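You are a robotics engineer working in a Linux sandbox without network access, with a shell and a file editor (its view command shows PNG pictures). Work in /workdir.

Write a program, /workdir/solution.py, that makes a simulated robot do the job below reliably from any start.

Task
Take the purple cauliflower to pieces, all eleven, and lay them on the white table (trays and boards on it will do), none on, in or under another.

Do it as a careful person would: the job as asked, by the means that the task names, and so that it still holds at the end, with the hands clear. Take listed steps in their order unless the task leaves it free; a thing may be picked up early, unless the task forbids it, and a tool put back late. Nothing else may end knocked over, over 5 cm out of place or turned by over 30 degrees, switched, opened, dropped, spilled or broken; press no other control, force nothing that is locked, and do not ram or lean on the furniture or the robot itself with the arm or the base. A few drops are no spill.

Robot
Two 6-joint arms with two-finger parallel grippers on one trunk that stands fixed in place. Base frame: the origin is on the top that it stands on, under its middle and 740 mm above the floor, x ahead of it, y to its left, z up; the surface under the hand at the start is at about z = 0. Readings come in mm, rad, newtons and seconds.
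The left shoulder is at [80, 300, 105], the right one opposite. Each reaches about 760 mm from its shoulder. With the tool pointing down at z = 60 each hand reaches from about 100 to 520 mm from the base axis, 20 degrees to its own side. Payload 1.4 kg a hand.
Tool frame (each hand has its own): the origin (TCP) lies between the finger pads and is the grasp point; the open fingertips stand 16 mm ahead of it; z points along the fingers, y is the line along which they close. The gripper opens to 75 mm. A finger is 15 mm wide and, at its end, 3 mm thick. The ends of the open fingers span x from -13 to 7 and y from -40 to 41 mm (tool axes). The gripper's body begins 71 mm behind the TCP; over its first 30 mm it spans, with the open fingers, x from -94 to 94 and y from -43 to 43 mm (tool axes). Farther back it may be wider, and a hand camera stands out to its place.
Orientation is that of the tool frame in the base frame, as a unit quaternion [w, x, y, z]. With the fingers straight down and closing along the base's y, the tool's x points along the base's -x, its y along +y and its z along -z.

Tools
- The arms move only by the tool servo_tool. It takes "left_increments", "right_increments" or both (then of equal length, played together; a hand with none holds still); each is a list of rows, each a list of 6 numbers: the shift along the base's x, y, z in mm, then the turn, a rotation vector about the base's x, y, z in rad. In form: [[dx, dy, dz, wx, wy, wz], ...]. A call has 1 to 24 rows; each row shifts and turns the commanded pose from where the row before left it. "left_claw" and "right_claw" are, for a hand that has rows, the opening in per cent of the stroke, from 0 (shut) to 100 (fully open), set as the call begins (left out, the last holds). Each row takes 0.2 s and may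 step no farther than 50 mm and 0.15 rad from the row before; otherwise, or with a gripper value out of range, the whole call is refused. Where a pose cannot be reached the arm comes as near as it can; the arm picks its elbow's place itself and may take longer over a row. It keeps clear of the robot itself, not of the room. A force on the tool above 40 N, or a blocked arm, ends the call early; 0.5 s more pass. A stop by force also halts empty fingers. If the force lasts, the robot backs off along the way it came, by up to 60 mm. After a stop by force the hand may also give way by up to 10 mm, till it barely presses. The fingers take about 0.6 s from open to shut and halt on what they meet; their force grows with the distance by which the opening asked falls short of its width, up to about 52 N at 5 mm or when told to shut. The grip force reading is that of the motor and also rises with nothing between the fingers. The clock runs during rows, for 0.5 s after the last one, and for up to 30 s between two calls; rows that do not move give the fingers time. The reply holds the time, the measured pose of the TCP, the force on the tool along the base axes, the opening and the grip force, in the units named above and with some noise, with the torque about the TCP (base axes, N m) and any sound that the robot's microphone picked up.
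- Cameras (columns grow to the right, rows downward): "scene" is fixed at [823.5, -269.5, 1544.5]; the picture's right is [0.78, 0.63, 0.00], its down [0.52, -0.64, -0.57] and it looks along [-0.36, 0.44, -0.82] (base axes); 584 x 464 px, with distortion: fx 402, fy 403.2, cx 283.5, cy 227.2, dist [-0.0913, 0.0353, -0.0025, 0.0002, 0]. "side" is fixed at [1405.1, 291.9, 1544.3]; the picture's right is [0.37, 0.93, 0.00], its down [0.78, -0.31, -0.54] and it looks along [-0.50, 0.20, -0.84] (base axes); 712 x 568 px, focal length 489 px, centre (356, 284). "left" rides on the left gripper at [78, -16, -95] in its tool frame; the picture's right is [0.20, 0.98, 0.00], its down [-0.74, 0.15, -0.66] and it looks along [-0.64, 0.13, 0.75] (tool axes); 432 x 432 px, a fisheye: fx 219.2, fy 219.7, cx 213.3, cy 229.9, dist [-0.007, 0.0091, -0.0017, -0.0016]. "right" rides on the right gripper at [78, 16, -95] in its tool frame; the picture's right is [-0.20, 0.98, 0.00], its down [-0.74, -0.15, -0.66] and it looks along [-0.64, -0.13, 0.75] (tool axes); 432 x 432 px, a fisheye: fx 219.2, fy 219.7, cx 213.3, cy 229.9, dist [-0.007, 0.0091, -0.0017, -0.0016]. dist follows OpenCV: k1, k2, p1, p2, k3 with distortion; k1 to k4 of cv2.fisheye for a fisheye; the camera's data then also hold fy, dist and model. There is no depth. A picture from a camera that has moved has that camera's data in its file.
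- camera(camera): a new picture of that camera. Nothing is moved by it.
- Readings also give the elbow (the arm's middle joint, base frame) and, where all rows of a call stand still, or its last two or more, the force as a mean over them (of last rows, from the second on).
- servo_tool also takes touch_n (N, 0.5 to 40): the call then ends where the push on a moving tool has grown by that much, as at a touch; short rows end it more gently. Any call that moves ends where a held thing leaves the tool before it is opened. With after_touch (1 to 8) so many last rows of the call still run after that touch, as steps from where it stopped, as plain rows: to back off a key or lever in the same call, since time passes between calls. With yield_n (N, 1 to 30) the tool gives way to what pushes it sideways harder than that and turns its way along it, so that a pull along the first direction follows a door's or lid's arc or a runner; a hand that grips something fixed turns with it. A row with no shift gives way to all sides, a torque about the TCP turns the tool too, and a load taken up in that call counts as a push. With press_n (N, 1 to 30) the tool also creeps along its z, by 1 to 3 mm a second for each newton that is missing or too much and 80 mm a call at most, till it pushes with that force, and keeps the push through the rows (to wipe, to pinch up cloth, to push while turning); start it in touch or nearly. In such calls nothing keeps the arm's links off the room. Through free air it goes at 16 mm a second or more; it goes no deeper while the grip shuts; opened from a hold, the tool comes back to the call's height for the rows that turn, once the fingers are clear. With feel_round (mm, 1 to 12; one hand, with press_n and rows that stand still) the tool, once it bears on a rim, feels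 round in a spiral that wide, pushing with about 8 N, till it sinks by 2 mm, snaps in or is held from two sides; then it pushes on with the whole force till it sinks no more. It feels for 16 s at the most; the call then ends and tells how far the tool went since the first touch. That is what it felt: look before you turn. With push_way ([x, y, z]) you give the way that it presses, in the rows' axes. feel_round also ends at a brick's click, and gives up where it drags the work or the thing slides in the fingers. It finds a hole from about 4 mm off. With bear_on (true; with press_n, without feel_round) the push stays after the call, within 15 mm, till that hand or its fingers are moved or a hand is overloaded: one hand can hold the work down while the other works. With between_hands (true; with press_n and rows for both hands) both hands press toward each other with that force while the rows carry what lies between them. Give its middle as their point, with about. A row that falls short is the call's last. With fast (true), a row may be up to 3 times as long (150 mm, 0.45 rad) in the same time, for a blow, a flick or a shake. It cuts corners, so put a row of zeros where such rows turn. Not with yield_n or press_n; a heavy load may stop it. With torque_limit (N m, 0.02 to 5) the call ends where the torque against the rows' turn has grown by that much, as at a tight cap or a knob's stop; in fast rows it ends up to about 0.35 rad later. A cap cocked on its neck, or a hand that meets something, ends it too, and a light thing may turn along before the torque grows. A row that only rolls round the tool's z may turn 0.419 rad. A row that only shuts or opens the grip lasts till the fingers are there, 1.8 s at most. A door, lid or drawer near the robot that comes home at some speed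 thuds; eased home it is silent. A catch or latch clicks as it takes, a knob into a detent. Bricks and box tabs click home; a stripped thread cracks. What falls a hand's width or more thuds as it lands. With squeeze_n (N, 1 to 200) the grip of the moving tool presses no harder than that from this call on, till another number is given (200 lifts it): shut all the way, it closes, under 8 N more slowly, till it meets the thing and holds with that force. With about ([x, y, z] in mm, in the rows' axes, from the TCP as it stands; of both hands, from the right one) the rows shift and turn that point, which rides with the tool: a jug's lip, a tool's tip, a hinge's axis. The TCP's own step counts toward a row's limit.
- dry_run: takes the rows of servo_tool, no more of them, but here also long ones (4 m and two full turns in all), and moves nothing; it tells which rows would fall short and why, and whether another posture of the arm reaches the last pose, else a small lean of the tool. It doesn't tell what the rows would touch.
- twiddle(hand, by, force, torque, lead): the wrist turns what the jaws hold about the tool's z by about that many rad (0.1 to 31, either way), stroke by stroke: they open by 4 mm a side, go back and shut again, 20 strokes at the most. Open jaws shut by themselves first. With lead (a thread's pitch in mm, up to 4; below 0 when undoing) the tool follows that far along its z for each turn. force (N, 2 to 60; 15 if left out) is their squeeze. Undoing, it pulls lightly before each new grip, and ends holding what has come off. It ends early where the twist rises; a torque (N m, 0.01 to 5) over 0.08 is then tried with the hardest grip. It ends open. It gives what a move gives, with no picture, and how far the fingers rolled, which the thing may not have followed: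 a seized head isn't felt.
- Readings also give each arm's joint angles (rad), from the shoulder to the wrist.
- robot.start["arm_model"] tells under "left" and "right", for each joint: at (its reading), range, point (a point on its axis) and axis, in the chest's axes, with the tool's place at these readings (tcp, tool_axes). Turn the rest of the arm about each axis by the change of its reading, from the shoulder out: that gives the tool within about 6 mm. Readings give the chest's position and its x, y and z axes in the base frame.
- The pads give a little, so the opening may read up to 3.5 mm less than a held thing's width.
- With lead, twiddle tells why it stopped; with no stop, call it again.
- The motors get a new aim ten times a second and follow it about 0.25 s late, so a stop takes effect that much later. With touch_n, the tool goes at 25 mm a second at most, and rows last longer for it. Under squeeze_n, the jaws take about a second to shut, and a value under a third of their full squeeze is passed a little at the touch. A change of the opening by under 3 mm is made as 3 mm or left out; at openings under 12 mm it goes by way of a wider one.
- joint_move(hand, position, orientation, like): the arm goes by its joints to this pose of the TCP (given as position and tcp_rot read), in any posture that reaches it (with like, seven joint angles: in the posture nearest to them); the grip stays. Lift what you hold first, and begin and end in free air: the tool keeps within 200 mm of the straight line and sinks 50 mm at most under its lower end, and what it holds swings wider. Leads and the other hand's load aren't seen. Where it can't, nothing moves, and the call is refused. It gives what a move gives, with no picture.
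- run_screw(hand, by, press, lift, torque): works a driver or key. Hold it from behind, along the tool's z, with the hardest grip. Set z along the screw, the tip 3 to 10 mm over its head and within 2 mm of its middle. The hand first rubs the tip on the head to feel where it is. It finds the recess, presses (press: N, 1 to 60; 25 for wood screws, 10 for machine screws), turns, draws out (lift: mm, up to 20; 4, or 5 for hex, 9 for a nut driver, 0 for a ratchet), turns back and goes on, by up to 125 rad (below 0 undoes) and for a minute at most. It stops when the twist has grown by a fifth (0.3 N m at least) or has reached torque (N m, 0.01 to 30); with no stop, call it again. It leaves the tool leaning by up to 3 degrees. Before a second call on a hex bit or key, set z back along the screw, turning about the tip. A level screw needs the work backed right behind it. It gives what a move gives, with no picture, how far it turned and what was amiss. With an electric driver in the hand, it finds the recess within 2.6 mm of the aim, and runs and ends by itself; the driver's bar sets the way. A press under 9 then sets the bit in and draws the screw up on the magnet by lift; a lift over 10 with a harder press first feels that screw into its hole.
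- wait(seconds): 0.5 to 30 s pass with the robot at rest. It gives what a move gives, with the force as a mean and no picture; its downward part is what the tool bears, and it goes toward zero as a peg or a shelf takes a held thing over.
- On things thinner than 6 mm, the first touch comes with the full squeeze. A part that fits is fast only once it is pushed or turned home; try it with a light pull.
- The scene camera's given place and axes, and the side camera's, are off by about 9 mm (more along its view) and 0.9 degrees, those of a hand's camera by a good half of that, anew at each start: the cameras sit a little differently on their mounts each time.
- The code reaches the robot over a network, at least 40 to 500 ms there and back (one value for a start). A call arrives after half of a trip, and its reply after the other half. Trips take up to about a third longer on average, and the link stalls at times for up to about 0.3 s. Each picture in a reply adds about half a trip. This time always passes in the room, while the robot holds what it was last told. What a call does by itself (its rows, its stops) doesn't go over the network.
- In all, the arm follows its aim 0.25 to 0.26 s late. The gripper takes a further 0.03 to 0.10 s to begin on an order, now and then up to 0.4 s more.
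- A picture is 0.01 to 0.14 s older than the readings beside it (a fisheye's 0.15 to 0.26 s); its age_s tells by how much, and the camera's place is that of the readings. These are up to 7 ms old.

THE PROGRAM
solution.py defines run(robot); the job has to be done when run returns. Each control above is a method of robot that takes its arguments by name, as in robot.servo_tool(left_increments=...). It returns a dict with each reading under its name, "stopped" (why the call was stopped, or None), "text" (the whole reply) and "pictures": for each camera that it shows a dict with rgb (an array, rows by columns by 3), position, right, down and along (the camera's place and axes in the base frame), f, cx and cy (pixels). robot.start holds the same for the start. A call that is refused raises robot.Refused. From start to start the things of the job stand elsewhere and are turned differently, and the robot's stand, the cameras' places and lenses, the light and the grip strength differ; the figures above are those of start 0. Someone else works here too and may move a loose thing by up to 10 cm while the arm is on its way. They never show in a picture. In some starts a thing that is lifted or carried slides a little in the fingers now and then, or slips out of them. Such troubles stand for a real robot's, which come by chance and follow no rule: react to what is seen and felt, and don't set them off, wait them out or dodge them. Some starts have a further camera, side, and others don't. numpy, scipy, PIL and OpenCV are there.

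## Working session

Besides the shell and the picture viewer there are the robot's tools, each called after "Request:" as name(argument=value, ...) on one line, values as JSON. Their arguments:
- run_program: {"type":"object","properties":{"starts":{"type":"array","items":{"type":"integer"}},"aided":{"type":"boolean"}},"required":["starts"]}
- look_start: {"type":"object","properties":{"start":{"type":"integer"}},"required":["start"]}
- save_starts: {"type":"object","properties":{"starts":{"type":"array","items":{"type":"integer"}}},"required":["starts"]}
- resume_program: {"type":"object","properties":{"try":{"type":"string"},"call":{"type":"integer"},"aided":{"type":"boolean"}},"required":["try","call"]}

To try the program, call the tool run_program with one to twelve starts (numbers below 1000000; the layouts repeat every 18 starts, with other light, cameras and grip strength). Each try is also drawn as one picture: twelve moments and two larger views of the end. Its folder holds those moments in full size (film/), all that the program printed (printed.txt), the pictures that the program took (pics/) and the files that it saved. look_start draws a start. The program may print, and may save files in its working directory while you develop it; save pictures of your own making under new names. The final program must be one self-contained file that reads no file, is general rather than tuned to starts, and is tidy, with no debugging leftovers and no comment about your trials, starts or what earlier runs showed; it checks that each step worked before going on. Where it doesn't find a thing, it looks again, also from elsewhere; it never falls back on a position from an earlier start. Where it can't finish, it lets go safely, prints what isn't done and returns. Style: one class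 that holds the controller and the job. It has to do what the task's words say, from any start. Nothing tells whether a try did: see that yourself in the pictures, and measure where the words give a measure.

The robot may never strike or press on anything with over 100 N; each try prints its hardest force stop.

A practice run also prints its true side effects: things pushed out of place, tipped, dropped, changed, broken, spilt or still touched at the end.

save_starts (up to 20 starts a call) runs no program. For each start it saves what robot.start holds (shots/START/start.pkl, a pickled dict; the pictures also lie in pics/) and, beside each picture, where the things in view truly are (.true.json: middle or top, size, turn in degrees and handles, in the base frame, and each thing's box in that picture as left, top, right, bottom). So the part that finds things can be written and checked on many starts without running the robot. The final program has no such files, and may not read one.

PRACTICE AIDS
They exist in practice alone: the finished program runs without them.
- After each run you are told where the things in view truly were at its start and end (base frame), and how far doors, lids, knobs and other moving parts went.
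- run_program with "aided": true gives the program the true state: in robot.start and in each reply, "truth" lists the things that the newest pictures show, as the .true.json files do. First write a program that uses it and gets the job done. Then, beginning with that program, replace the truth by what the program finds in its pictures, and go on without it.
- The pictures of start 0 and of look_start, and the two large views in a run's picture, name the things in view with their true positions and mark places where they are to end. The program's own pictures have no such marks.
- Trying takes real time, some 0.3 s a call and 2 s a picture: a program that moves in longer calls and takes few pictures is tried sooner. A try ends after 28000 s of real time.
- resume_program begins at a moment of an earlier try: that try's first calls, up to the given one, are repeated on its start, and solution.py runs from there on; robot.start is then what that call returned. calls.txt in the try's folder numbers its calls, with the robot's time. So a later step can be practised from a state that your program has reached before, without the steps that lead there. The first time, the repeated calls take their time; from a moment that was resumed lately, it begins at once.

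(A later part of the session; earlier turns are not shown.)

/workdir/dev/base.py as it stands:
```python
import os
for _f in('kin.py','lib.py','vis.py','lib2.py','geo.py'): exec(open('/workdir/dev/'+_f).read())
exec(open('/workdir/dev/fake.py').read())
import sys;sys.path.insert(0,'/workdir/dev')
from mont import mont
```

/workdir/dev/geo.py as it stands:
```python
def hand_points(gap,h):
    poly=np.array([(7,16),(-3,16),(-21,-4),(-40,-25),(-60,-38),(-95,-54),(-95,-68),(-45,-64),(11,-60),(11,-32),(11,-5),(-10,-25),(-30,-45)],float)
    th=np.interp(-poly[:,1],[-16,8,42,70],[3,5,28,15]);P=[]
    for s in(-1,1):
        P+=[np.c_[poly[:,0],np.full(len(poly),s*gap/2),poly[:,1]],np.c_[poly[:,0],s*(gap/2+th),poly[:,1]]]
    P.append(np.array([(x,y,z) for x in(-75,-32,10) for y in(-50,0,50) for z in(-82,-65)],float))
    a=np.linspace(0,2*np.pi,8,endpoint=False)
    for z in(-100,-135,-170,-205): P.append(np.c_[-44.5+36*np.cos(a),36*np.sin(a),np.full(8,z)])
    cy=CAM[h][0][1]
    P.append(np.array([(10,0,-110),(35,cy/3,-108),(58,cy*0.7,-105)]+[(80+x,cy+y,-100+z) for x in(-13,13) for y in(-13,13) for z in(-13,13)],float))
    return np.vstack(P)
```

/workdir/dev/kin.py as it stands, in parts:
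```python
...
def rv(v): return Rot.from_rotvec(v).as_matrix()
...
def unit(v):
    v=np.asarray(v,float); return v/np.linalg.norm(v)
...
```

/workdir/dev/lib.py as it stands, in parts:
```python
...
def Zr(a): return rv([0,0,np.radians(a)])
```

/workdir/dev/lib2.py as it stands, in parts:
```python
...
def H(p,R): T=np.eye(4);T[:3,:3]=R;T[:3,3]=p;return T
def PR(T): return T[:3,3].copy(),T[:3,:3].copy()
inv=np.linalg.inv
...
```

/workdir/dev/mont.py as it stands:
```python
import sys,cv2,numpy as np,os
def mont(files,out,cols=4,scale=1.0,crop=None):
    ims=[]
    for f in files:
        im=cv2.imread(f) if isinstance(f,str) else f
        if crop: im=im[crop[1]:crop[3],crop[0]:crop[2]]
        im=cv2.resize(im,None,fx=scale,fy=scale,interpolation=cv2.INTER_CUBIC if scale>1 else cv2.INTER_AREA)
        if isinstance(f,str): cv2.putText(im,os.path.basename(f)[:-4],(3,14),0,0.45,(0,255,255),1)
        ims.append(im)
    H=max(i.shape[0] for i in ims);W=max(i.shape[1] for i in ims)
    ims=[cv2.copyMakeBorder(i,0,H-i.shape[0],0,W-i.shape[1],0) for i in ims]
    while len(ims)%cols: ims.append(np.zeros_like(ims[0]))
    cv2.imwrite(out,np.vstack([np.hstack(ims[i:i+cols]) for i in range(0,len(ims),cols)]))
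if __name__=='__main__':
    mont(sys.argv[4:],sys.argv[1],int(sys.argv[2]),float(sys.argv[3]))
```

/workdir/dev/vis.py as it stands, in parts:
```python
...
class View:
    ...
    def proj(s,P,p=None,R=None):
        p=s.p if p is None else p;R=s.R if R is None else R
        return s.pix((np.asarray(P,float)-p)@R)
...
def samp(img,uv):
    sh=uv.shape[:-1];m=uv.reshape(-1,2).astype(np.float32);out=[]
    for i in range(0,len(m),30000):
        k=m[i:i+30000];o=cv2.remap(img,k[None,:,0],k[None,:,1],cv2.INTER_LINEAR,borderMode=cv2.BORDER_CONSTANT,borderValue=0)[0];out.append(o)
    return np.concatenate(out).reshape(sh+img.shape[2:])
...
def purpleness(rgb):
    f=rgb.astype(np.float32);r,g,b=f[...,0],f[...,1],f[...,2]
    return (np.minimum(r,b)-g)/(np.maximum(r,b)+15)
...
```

View /workdir/tmp/m.png

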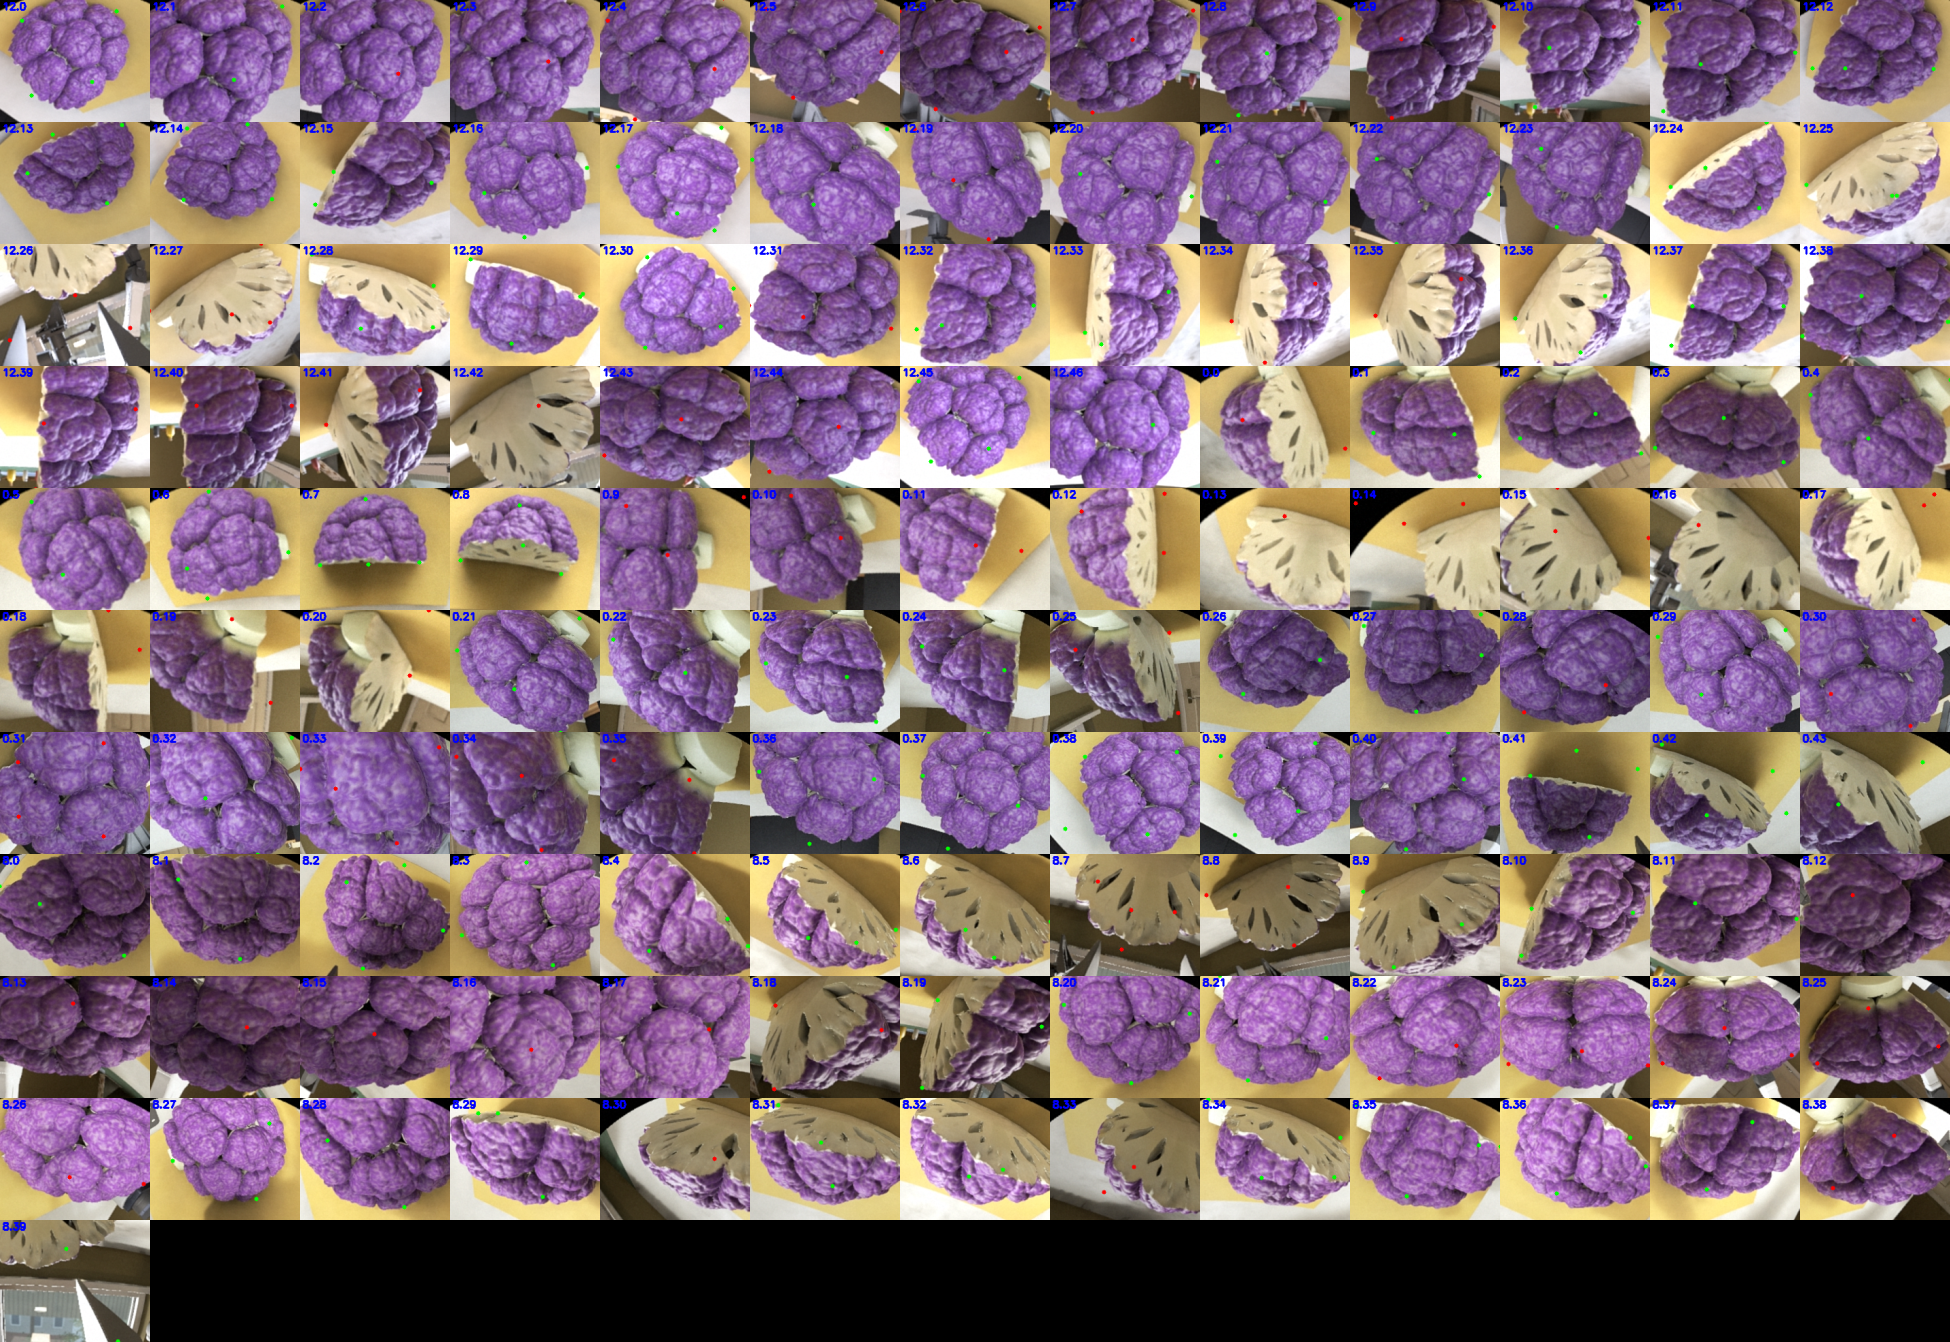

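```bash
cd /workdir; cat > dev/st3.py <<'EOF'
exec(open('/workdir/dev/base.py').read())
vs=[]
for d in pickle.load(open('/workdir/dev/views_all.pkl','rb')):
    v=View.__new__(View);v.__dict__=d;vs.append(v)
def norm(v,s):
    g=v.rgb.astype(np.float32).mean(2);g=np.log(g+10);g=cv2.GaussianBlur(g,(0,0),s*0.25);d=g-cv2.GaussianBlur(g,(0,0),s);return d/(np.sqrt(cv2.GaussianBlur(d*d,(0,0),s*1.5))+0.02)
for v in vs:
    v.n=norm(v,3);v.pu=purpleness(cv2.GaussianBlur(v.rgb,(0,0),0.7))
    v.use=v.good and(v.s==12 or (v.s==0 and v.i<=8) or (v.s==8 and v.i<=11))
    if v.s==0 and v.i>=21:
        M0=H([436,103,0],Zr(4))@H([0,19.5,0],np.eye(3));M1=H([424,91,0],Zr(-9))@H([0,19.5,0],np.eye(3))
        v.p,v.R=PR(inv(M1)@M0@H(v.p,v.R))
c0=np.array([10,0,0.]);n0=unit([np.cos(1.22),-np.sin(1.22)*.707,np.sin(1.22)*.707]);e1=unit(np.array([-1,0,0.])+n0*n0[0]);e2=np.cross(n0,e1)
if e2[2]<0:e2=-e2
st=0.6;A,B=np.meshgrid(np.radians(np.arange(-73,80,st)),np.radians(np.arange(-50,50.1,st)))
ang=np.hypot(A,B)+1e-9;D=np.cos(ang)[...,None]*n0+(np.sin(ang)/ang)[...,None]*(A[...,None]*e1+B[...,None]*e2)
TH=np.degrees(np.arccos(D[...,0]));valid=(D[...,1]<0.01)&(D[...,2]>-0.01)&(TH<143)
r=np.interp(TH,[0,30,45,80,100,113,125,135,143],[76,75,82,86,84,78,70,60,50])
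def normals(r,sm):
    P=c0+D*cv2.GaussianBlur(r,(0,0),sm)[...,None];n=np.cross(np.gradient(P,axis=1),np.gradient(P,axis=0));n/=np.linalg.norm(n,axis=-1,keepdims=True);return n*np.sign((n*D).sum(-1))[...,None]
def weight(v,P,N):
    e=v.p-P;d=np.linalg.norm(e,axis=-1);return np.clip((e*N).sum(-1)/d-0.45,0,0.35)*np.minimum(1,(110/d)**2)
def sweep(r,offs,sig,pen):
    N=normals(r,10);P0=c0+D*r[...,None];C=[]
    U=[v for v in vs if v.use];W0=[weight(v,P0,N)*valid for v in U]
    for o in offs:
        P=P0+D*o;S=np.zeros(r.shape);W=S.copy();S2=S.copy();W2=S.copy()
        for v,w in zip(U,W0):
            m=w>0
            if not m.any(): continue
            uv=v.proj(P[m]);x=samp(v.n,uv);w=w[m]*(samp(v.pu,uv)>0.05)
            S[m]+=w*x;S2[m]+=w*w*x*x;W[m]+=w;W2[m]+=w*w
        C.append(cv2.GaussianBlur(((S*S-S2)/(W*W-W2+0.05)).astype(np.float32),(0,0),sig)-pen*o*o)
    C=np.array(C);k=C.argmax(0);sc=C.max(0);o=np.array(offs)[k]
    rn=ndi.median_filter(r+o,5);w=np.clip(sc,0.001,1)**2*valid+1e-9
    return cv2.GaussianBlur(rn*w,(0,0),1.2)/cv2.GaussianBlur(w,(0,0),1.2),sc
def texture(r,key):
    N=normals(r,6);P=c0+D*r[...,None];S=0;W=0
    for v in vs:
        if not v.use: continue
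        w=weight(v,P,N)**2*valid;uv=v.proj(P);x=samp(key(v),uv)
        S=S+(w[...,None] if x.ndim==3 else w)*x;W=W+w
    return S/((W[...,None] if x.ndim==3 else W)+1e-9)
def refine(r):
    N=normals(r,6);P=c0+D*r[...,None];T={}
    for s in(10,5,3):
        for v in vs: v.k=norm(v,s)
        T[s]=texture(r,lambda v:v.k)
    o=[]
    for v in vs:
        w=weight(v,P,N)*valid*(TH<135)*(D[...,1]<-0.06)*(D[...,2]>0.06);m=w>0.1;m[::2]=False;m[:,::2]=False
        if m.sum()<350: v.use=False;continue
        p,R=v.p,v.R;Pm=P[m];cen=Pm.mean(0)
        for s in(10,5,3):
            k=norm(v,s);t=T[s][m];gx=cv2.Sobel(k,cv2.CV_32F,1,0)/8;gy=cv2.Sobel(k,cv2.CV_32F,0,1)/8
            for it in range(12):
                def mv(x): Q=rv(x[3:]/60);return cen+Q@(p-cen)+x[:3],Q@R
                uv=v.proj(Pm,p,R);x=samp(k,uv);G=np.c_[samp(gx,uv),samp(gy,uv)]
                Jm=np.column_stack([((v.proj(Pm,*mv(np.eye(6)[i]*0.1))-uv)*G).sum(1)*10 for i in range(6)])
                gn=(x@t)/(t@t);dx=np.linalg.solve(Jm.T@Jm+np.eye(6)*0.3,Jm.T@(t*gn-x))*1.8;p,R=mv(dx)
        cc=np.corrcoef(samp(k,v.proj(Pm,p,R)),t)[0,1]
        o.append((v.s,v.i,round(cc,2),round(np.linalg.norm(p-v.p),1)))
        v.use=cc>0.4
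        if v.use: v.p,v.R=p,R
    print(sum(v.use for v in vs),'cc',np.median([x[2] for x in o]),'move',np.median([x[3] for x in o]),[x for x in o if x[2]<0.4])
r,sc=sweep(r,np.arange(-12,10.1,1),3,0.001);print(np.median(sc[valid]))
for it in range(3):
    refine(r)
    r,sc=sweep(cv2.GaussianBlur(r,(0,0),2),np.arange(-6,6.1,0.5),2.0,0.002);print(np.median(sc[valid]))
tex=texture(r,lambda v:v.rgb.astype(np.float32)).astype(np.uint8)[...,::-1]
pickle.dump(dict(c0=c0,D=D,r=r,sc=sc,valid=valid,tex=tex,TH=TH,views=[(v.s,v.i,v.use,v.p,v.R) for v in vs]),open('/workdir/dev/dome.pkl','wb'))
a=cv2.applyColorMap(np.clip((r-55)*7.3,0,255).astype(np.uint8),cv2.COLORMAP_TURBO)*valid[...,None]
cv2.imwrite('/workdir/tmp/m.png',cv2.resize(np.vstack([tex[::-1],a[::-1]]),None,fx=4,fy=4,interpolation=cv2.INTER_CUBIC))
EOF
time python3 dev/st3.py
```

```text
0.10006865248084068
71 cc 0.63 move 3.5 [(12, 6, np.float64(0.31), np.float64(3.1)), (12, 9, np.float64(0.29), np.float64(2.0)), (12, 40, np.float64(0.1), np.float64(19.4)), (12, 41, np.float64(0.27), np.float64(6.2)), (0, 9, np.float64(-0.0), np.float64(38.4)), (0, 10, np.float64(0.05), np.float64(51.3)), (0, 11, np.float64(-0.02), np.float64(33.7)), (0, 12, np.float64(-0.15), np.float64(12.2)), (0, 13, np.float64(0.01), np.float64(28.8)), (0, 17, np.float64(0.06), np.float64(12.9)), (0, 18, np.float64(0.02), np.float64(17.9)), (0, 19, np.float64(0.01), np.float64(6.4)), (0, 20, np.float64(-0.01), np.float64(45.4)), (0, 21, np.float64(0.04), np.float64(13.5)), (0, 22, np.float64(-0.01), np.float64(16.4)), (0, 23, np.float64(0.02), np.float64(12.1)), (0, 24, np.float64(-0.03), np.float64(22.6)), (0, 25, np.float64(-0.02), np.float64(9.6)), (0, 26, np.float64(-0.02), np.float64(29.9)), (0, 27, np.float64(0.0), np.float64(9.0)), (0, 28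, np.float64(0.04), np.float64(6.6)), (0, 29, np.float64(0.01), np.float64(14.2)), (0, 30, np.float64(-0.03), np.float64(3.1)), (0, 31, np.float64(0.05), np.float64(8.7)), (0, 32, np.float64(-0.06), np.float64(14.1)), (0, 33, np.float64(0.04), np.float64(12.0)), (0, 34, np.float64(-0.02), np.float64(11.6)), (0, 35, np.float64(-0.01), np.float64(3.6)), (0, 36, np.float64(0.02), np.float64(9.7)), (0, 37, np.float64(-0.0), np.float64(4.9)), (0, 38, np.float64(-0.02), np.float64(10.7)), (0, 40, np.float64(0.25), np.float64(8.7)), (8, 14, np.float64(0.23), np.float64(2.8)), (8, 15, np.float64(0.34), np.float64(6.6)), (8, 16, np.float64(-0.05), np.float64(6.1)), (8, 17, np.float64(0.35), np.float64(5.2)), (8, 19, np.float64(0.14), np.float64(15.2)), (8, 26, np.float64(0.01), np.float64(35.1)), (8, 30, np.float64(-0.03), np.float64(3.1))]
0.2275511747598648
77 cc 0.74 move 1.5 [(12, 41, np.float64(0.34), np.float64(16.8)), (0, 9, np.float64(0.02), np.float64(49.9)), (0, 10, np.float64(0.01), np.float64(58.0)), (0, 11, np.float64(0.03), np.float64(26.1)), (0, 12, np.float64(-0.09), np.float64(15.1)), (0, 13, np.float64(-0.03), np.float64(40.0)), (0, 17, np.float64(0.09), np.float64(14.5)), (0, 18, np.float64(0.0), np.float64(13.0)), (0, 19, np.float64(0.02), np.float64(9.0)), (0, 20, np.float64(0.1), np.float64(45.5)), (0, 21, np.float64(0.04), np.float64(12.7)), (0, 22, np.float64(-0.0), np.float64(11.0)), (0, 23, np.float64(-0.0), np.float64(12.9)), (0, 24, np.float64(0.05), np.float64(13.6)), (0, 25, np.float64(-0.11), np.float64(12.2)), (0, 26, np.float64(0.02), np.float64(33.3)), (0, 27, np.float64(0.01), np.float64(7.8)), (0, 28, np.float64(-0.0), np.float64(4.1)), (0, 29, np.float64(-0.01), np.float64(18.6)), (0, 30, np.float64(-0.03), np.float64(5.3)), (0, 31, np.float64(0.17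), np.float64(15.5)), (0, 32, np.float64(-0.07), np.float64(6.2)), (0, 33, np.float64(0.05), np.float64(8.6)), (0, 34, np.float64(-0.02), np.float64(9.5)), (0, 35, np.float64(0.05), np.float64(4.5)), (0, 36, np.float64(0.02), np.float64(23.9)), (0, 37, np.float64(0.02), np.float64(5.3)), (0, 38, np.float64(-0.01), np.float64(19.4)), (8, 16, np.float64(-0.0), np.float64(2.6)), (8, 19, np.float64(-0.03), np.float64(10.4)), (8, 26, np.float64(0.02), np.float64(28.8)), (8, 30, np.float64(-0.08), np.float64(7.0))]
0.2588968542814255
79 cc 0.76 move 0.7 [(0, 9, np.float64(0.02), np.float64(46.7)), (0, 10, np.float64(-0.0), np.float64(70.2)), (0, 11, np.float64(0.01), np.float64(27.5)), (0, 12, np.float64(-0.13), np.float64(9.9)), (0, 13, np.float64(-0.04), np.float64(36.0)), (0, 17, np.float64(0.08), np.float64(17.8)), (0, 18, np.float64(0.01), np.float64(13.4)), (0, 19, np.float64(0.02), np.float64(13.6)), (0, 20, np.float64(0.02), np.float64(42.7)), (0, 21, np.float64(0.03), np.float64(15.6)), (0, 22, np.float64(0.01), np.float64(23.4)), (0, 23, np.float64(0.05), np.float64(12.2)), (0, 24, np.float64(0.06), np.float64(13.0)), (0, 25, np.float64(-0.1), np.float64(8.8)), (0, 26, np.float64(-0.05), np.float64(41.0)), (0, 27, np.float64(0.0), np.float64(7.7)), (0, 28, np.float64(0.02), np.float64(2.2)), (0, 29, np.float64(-0.03), np.float64(18.6)), (0, 30, np.float64(-0.02), np.float64(9.0)), (0, 31, np.float64(0.17), np.float64(17.7)), (0, 32, np.float64(-0.06), np.float64(6.4)), (0, 33, np.float64(0.04), np.float64(10.4)), (0, 34, np.float64(-0.0), np.float64(5.7)), (0, 35, np.float64(0.05), np.float64(4.8)), (0, 36, np.float64(0.01), np.float64(23.6)), (0, 37, np.float64(0.0), np.float64(14.5)), (0, 38, np.float64(0.0), np.float64(27.3)), (8, 16, np.float64(-0.04), np.float64(8.0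)), (8, 19, np.float64(-0.03), np.float64(7.3)), (8, 26, np.float64(0.02), np.float64(28.9)), (8, 30, np.float64(-0.04), np.float64(4.3))]
0.27045322632789615
real	0m37.672s
user	0m37.056s
sys	0m0.477s
```

View /workdir/tmp/m.png

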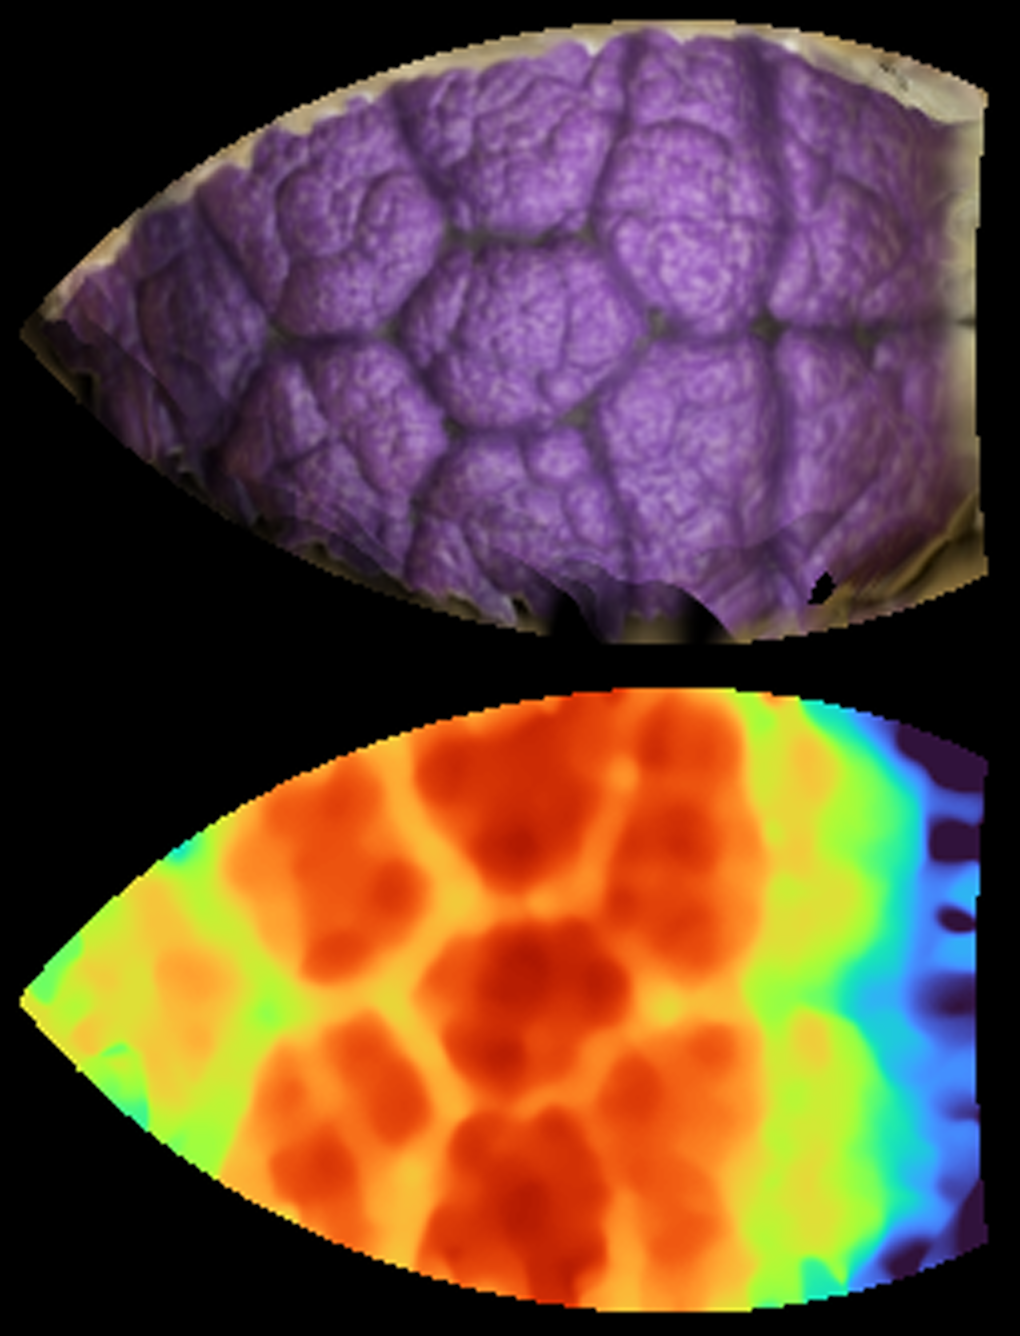

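```bash
cd /workdir; ls; ls dev; cat dev/kin.py dev/lib.py
```

```text
dev
pics
runs
shots
solution.py
start0
tmp
an1.py
an2.py
an3.py
an4.py
an5.py
an6.py
base.py
build.sh
dome.pkl
e1.py
e10.py
e11.py
e12.py
e13.py
e14.py
e2.py
e3.py
e4.py
e5.py
e6.py
e7.py
e8.py
e9.py
fake.py
geo.py
kin.py
lastpics.sh
lib.py
lib2.py
mont.py
pr.sh
s2_A.pkl
s2_B.pkl
s2_hold.pkl
s2_noB.pkl
s2_pop.pkl
s2_pry.pkl
s_B.pkl
s_B2.pkl
s_B8.pkl
s_D.pkl
s_hold.pkl
s_hold7.pkl
st1.py
st2.py
st3.py
stereo.pkl
t1.py
views4.pkl
views_all.pkl
vis.py
import numpy as np
from scipy.spatial.transform import Rotation as Rot
def rv(v): return Rot.from_rotvec(v).as_matrix()
def q2R(q): return Rot.from_quat([q[1],q[2],q[3],q[0]]).as_matrix()
def R2q(R):
    q=Rot.from_matrix(R).as_quat(); return [float(q[3]),float(q[0]),float(q[1]),float(q[2])]
def rlog(R): return Rot.from_matrix(R).as_rotvec()
def unit(v):
    v=np.asarray(v,float); return v/np.linalg.norm(v)
def skew(a): return np.array([[0,-a[2],a[1]],[a[2],0,-a[0]],[-a[1],a[0],0]])
J=[0,1,3,4,5,6]
class Arm:
    def __init__(s,m,chest):
        s.at=np.array(m['at'])[J]; s.rng=np.array(m['range'])[J]
        s.pt=np.array(m['point'])[J]+chest; s.ax=np.array([unit(m['axis'][j]) for j in J])
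        s.tcp=np.array(m['tcp'])+chest; s.R0=np.array(m['tool_axes']).T
        u,_,v=np.linalg.svd(s.R0); s.R0=u@v
        s.K=[skew(a) for a in s.ax]; s.K2=[k@k for k in s.K]
    def fk(s,q,full=False):
        R=np.eye(3);t=np.zeros(3);P=[];A=[]
        for i in range(6):
            P.append(R@s.pt[i]+t);A.append(R@s.ax[i])
            d=q[i]-s.at[i]
            r=np.eye(3)+np.sin(d)*s.K[i]+(1-np.cos(d))*s.K2[i]
            t=t+R@(s.pt[i]-r@s.pt[i]);R=R@r
        p=R@s.tcp+t;Rt=R@s.R0
        return (p,Rt,np.array(P),np.array(A)) if full else (p,Rt)
    def ik(s,p,R,q0,it=60):
        q=np.array(q0,float)
        for _ in range(it):
            pp,RR,P,A=s.fk(q,True)
            e=np.r_[p-pp,200*rlog(R@RR.T)]
            if np.linalg.norm(e)<0.05: break
            Jm=np.vstack([np.cross(A,pp-P).T,200*A.T])
            dq=np.linalg.solve(Jm.T@Jm+25*np.eye(6),Jm.T@e)
            dq*=min(1,0.4/np.abs(dq).max())
            q=np.clip(q+dq,s.rng[:,0],s.rng[:,1])
        return q,np.linalg.norm(e)
def frame(z,y):
    z=unit(z);y=np.asarray(y,float);y=unit(y-z*(y@z));return np.column_stack([np.cross(y,z),y,z])
import pickle, time, os, sys
class Rig:
    def __init__(s,robot):
        s.r=robot; s.last=robot.start; s.log=[]
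        st=robot.start
        s.arm={h:Arm(MODEL[h] if 'arm_model' not in st else st['arm_model'][h],np.array([0,0,105.])) for h in('left','right')}
        s.cmd={h:s.pose(h) for h in s.arm}
    def pose(s,h): return np.array(s.last[h+'_position'],float),q2R(s.last[h+'_tcp_rot'])
    def q(s,h): return np.array(s.last[h+'_joint angles'])[J]
    def call(s,name,**kw):
        r=getattr(s.r,name)(**kw)
        if 'left_position' in r or 'right_position' in r:
            for h in('left','right'): r.setdefault(h+'_mean force',r[h+'_contact_force'])
            s.last={**s.last,**r}
        s.log.append((name,kw,{k:v for k,v in r.items()},{h:s.cmd[h] for h in s.cmd}))
        return r
    def rows(s,h,poses):
        out=[];p0,R0=s.cmd[h]
        for p,R in poses:
            out.append([float(x) for x in np.r_[p-p0,rlog(R@R0.T)]]);p0,R0=p,R
        return out
    def play(s,h,poses,**kw):
        out=[];p0,R0=s.cmd[h]
        for p,R in poses:
            w=rlog(R@R0.T);n=int(max(1,np.ceil(np.linalg.norm(p-p0)/48),np.ceil(np.linalg.norm(w)/0.145)))
            out+=[(p0+(p-p0)*k/n,rv(w*k/n)@R0) for k in range(1,n+1)];p0,R0=p,R
        poses=out
        for i in range(0,len(poses),24):
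            ch=poses[i:i+24]
            rows=s.rows(h,ch); s.cmd[h]=ch[-1]
            r=s.call('servo_tool',**{h+'_increments':rows},**kw)
            if r['stopped']:
                print('STOP',r['text']); s.cmd[h]=s.pose(h); return r
        return r
    def line(s,h,p,R=None,step=30,turn=0.12,hold=0,**kw):
        p0,R0=s.cmd[h];R=R0 if R is None else R;p=np.array(p,float)
        w=rlog(R@R0.T);n=int(max(1,np.ceil(np.linalg.norm(p-p0)/step),np.ceil(np.linalg.norm(w)/turn)))
        return s.play(h,[(p0+(p-p0)*k/n,rv(w*k/n)@R0) for k in range(1,n+1)]+[(p,R)]*hold,**kw)
    def jgo(s,h,p,R,hold=2,**kw):
        a=s.arm[h];q0,_=a.ik(*s.cmd[h],s.q(h));q1,e=a.ik(np.array(p,float),R,q0)
        if e>1: q1,e=a.ik(np.array(p,float),R,a.at)
        if e>1: raise RuntimeError('unreachable %s %s %s'%(h,p,e))
        n=1
        while True:
            ps=[a.fk(q0+(q1-q0)*k/n) for k in range(n+1)]
            if all(np.linalg.norm(b[0]-c[0])<40 and np.linalg.norm(rlog(b[1]@c[1].T))<0.13 for b,c in zip(ps,ps[1:])):break
            n+=1
        return s.play(h,ps[1:]+[ps[-1]]*hold,**kw)
    def show(s,h,tag=''):
        p,R=s.pose(h);pc,Rc=s.cmd[h];L=s.last
        print(tag,h,'t',L['time'],'p',np.round(p,1),'err',np.round(p-pc,1),'rot err',np.round(np.degrees(rlog(R@Rc.T)),1),'F',L[h+'_contact_force'],'M',L[h+'_moment'],'gap',L[h+'_finger_gap'],'gf',L[h+'_gripper_force'])
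    def save(s,name='log.pkl'): pickle.dump(s.log,open(name,'wb'))
CAM={'left':(np.array([78,-16,-95.]),np.array([[0.2,0.98,0],[-0.74,0.15,-0.66],[-0.64,0.13,0.75]]).T),
     'right':(np.array([78,16,-95.]),np.array([[-0.2,0.98,0],[-0.74,-0.15,-0.66],[-0.64,-0.13,0.75]]).T)}
DOWN=np.diag([-1,1,-1.])
def truth_of(r,name): return [t for t in r['truth'] if t['name']==name] if isinstance(r['truth'],list) else [t for t in r['truth']['things'] if t['name']==name]
def campose(h,eye,at,up):
    """tool pose that puts the camera at eye looking at 'at' with picture-up near 'up'"""
    z=unit(np.array(at,float)-eye);d=-np.array(up,float);d=unit(d-z*(d@z));x=np.cross(d,z)
    Rc=np.column_stack([x,d,z]);t,C=CAM[h];u,_,v=np.linalg.svd(C);C=u@v
    R=Rc@C.T
    return np.array(eye,float)-R@t,R
def Zr(a): return rv([0,0,np.radians(a)])
```

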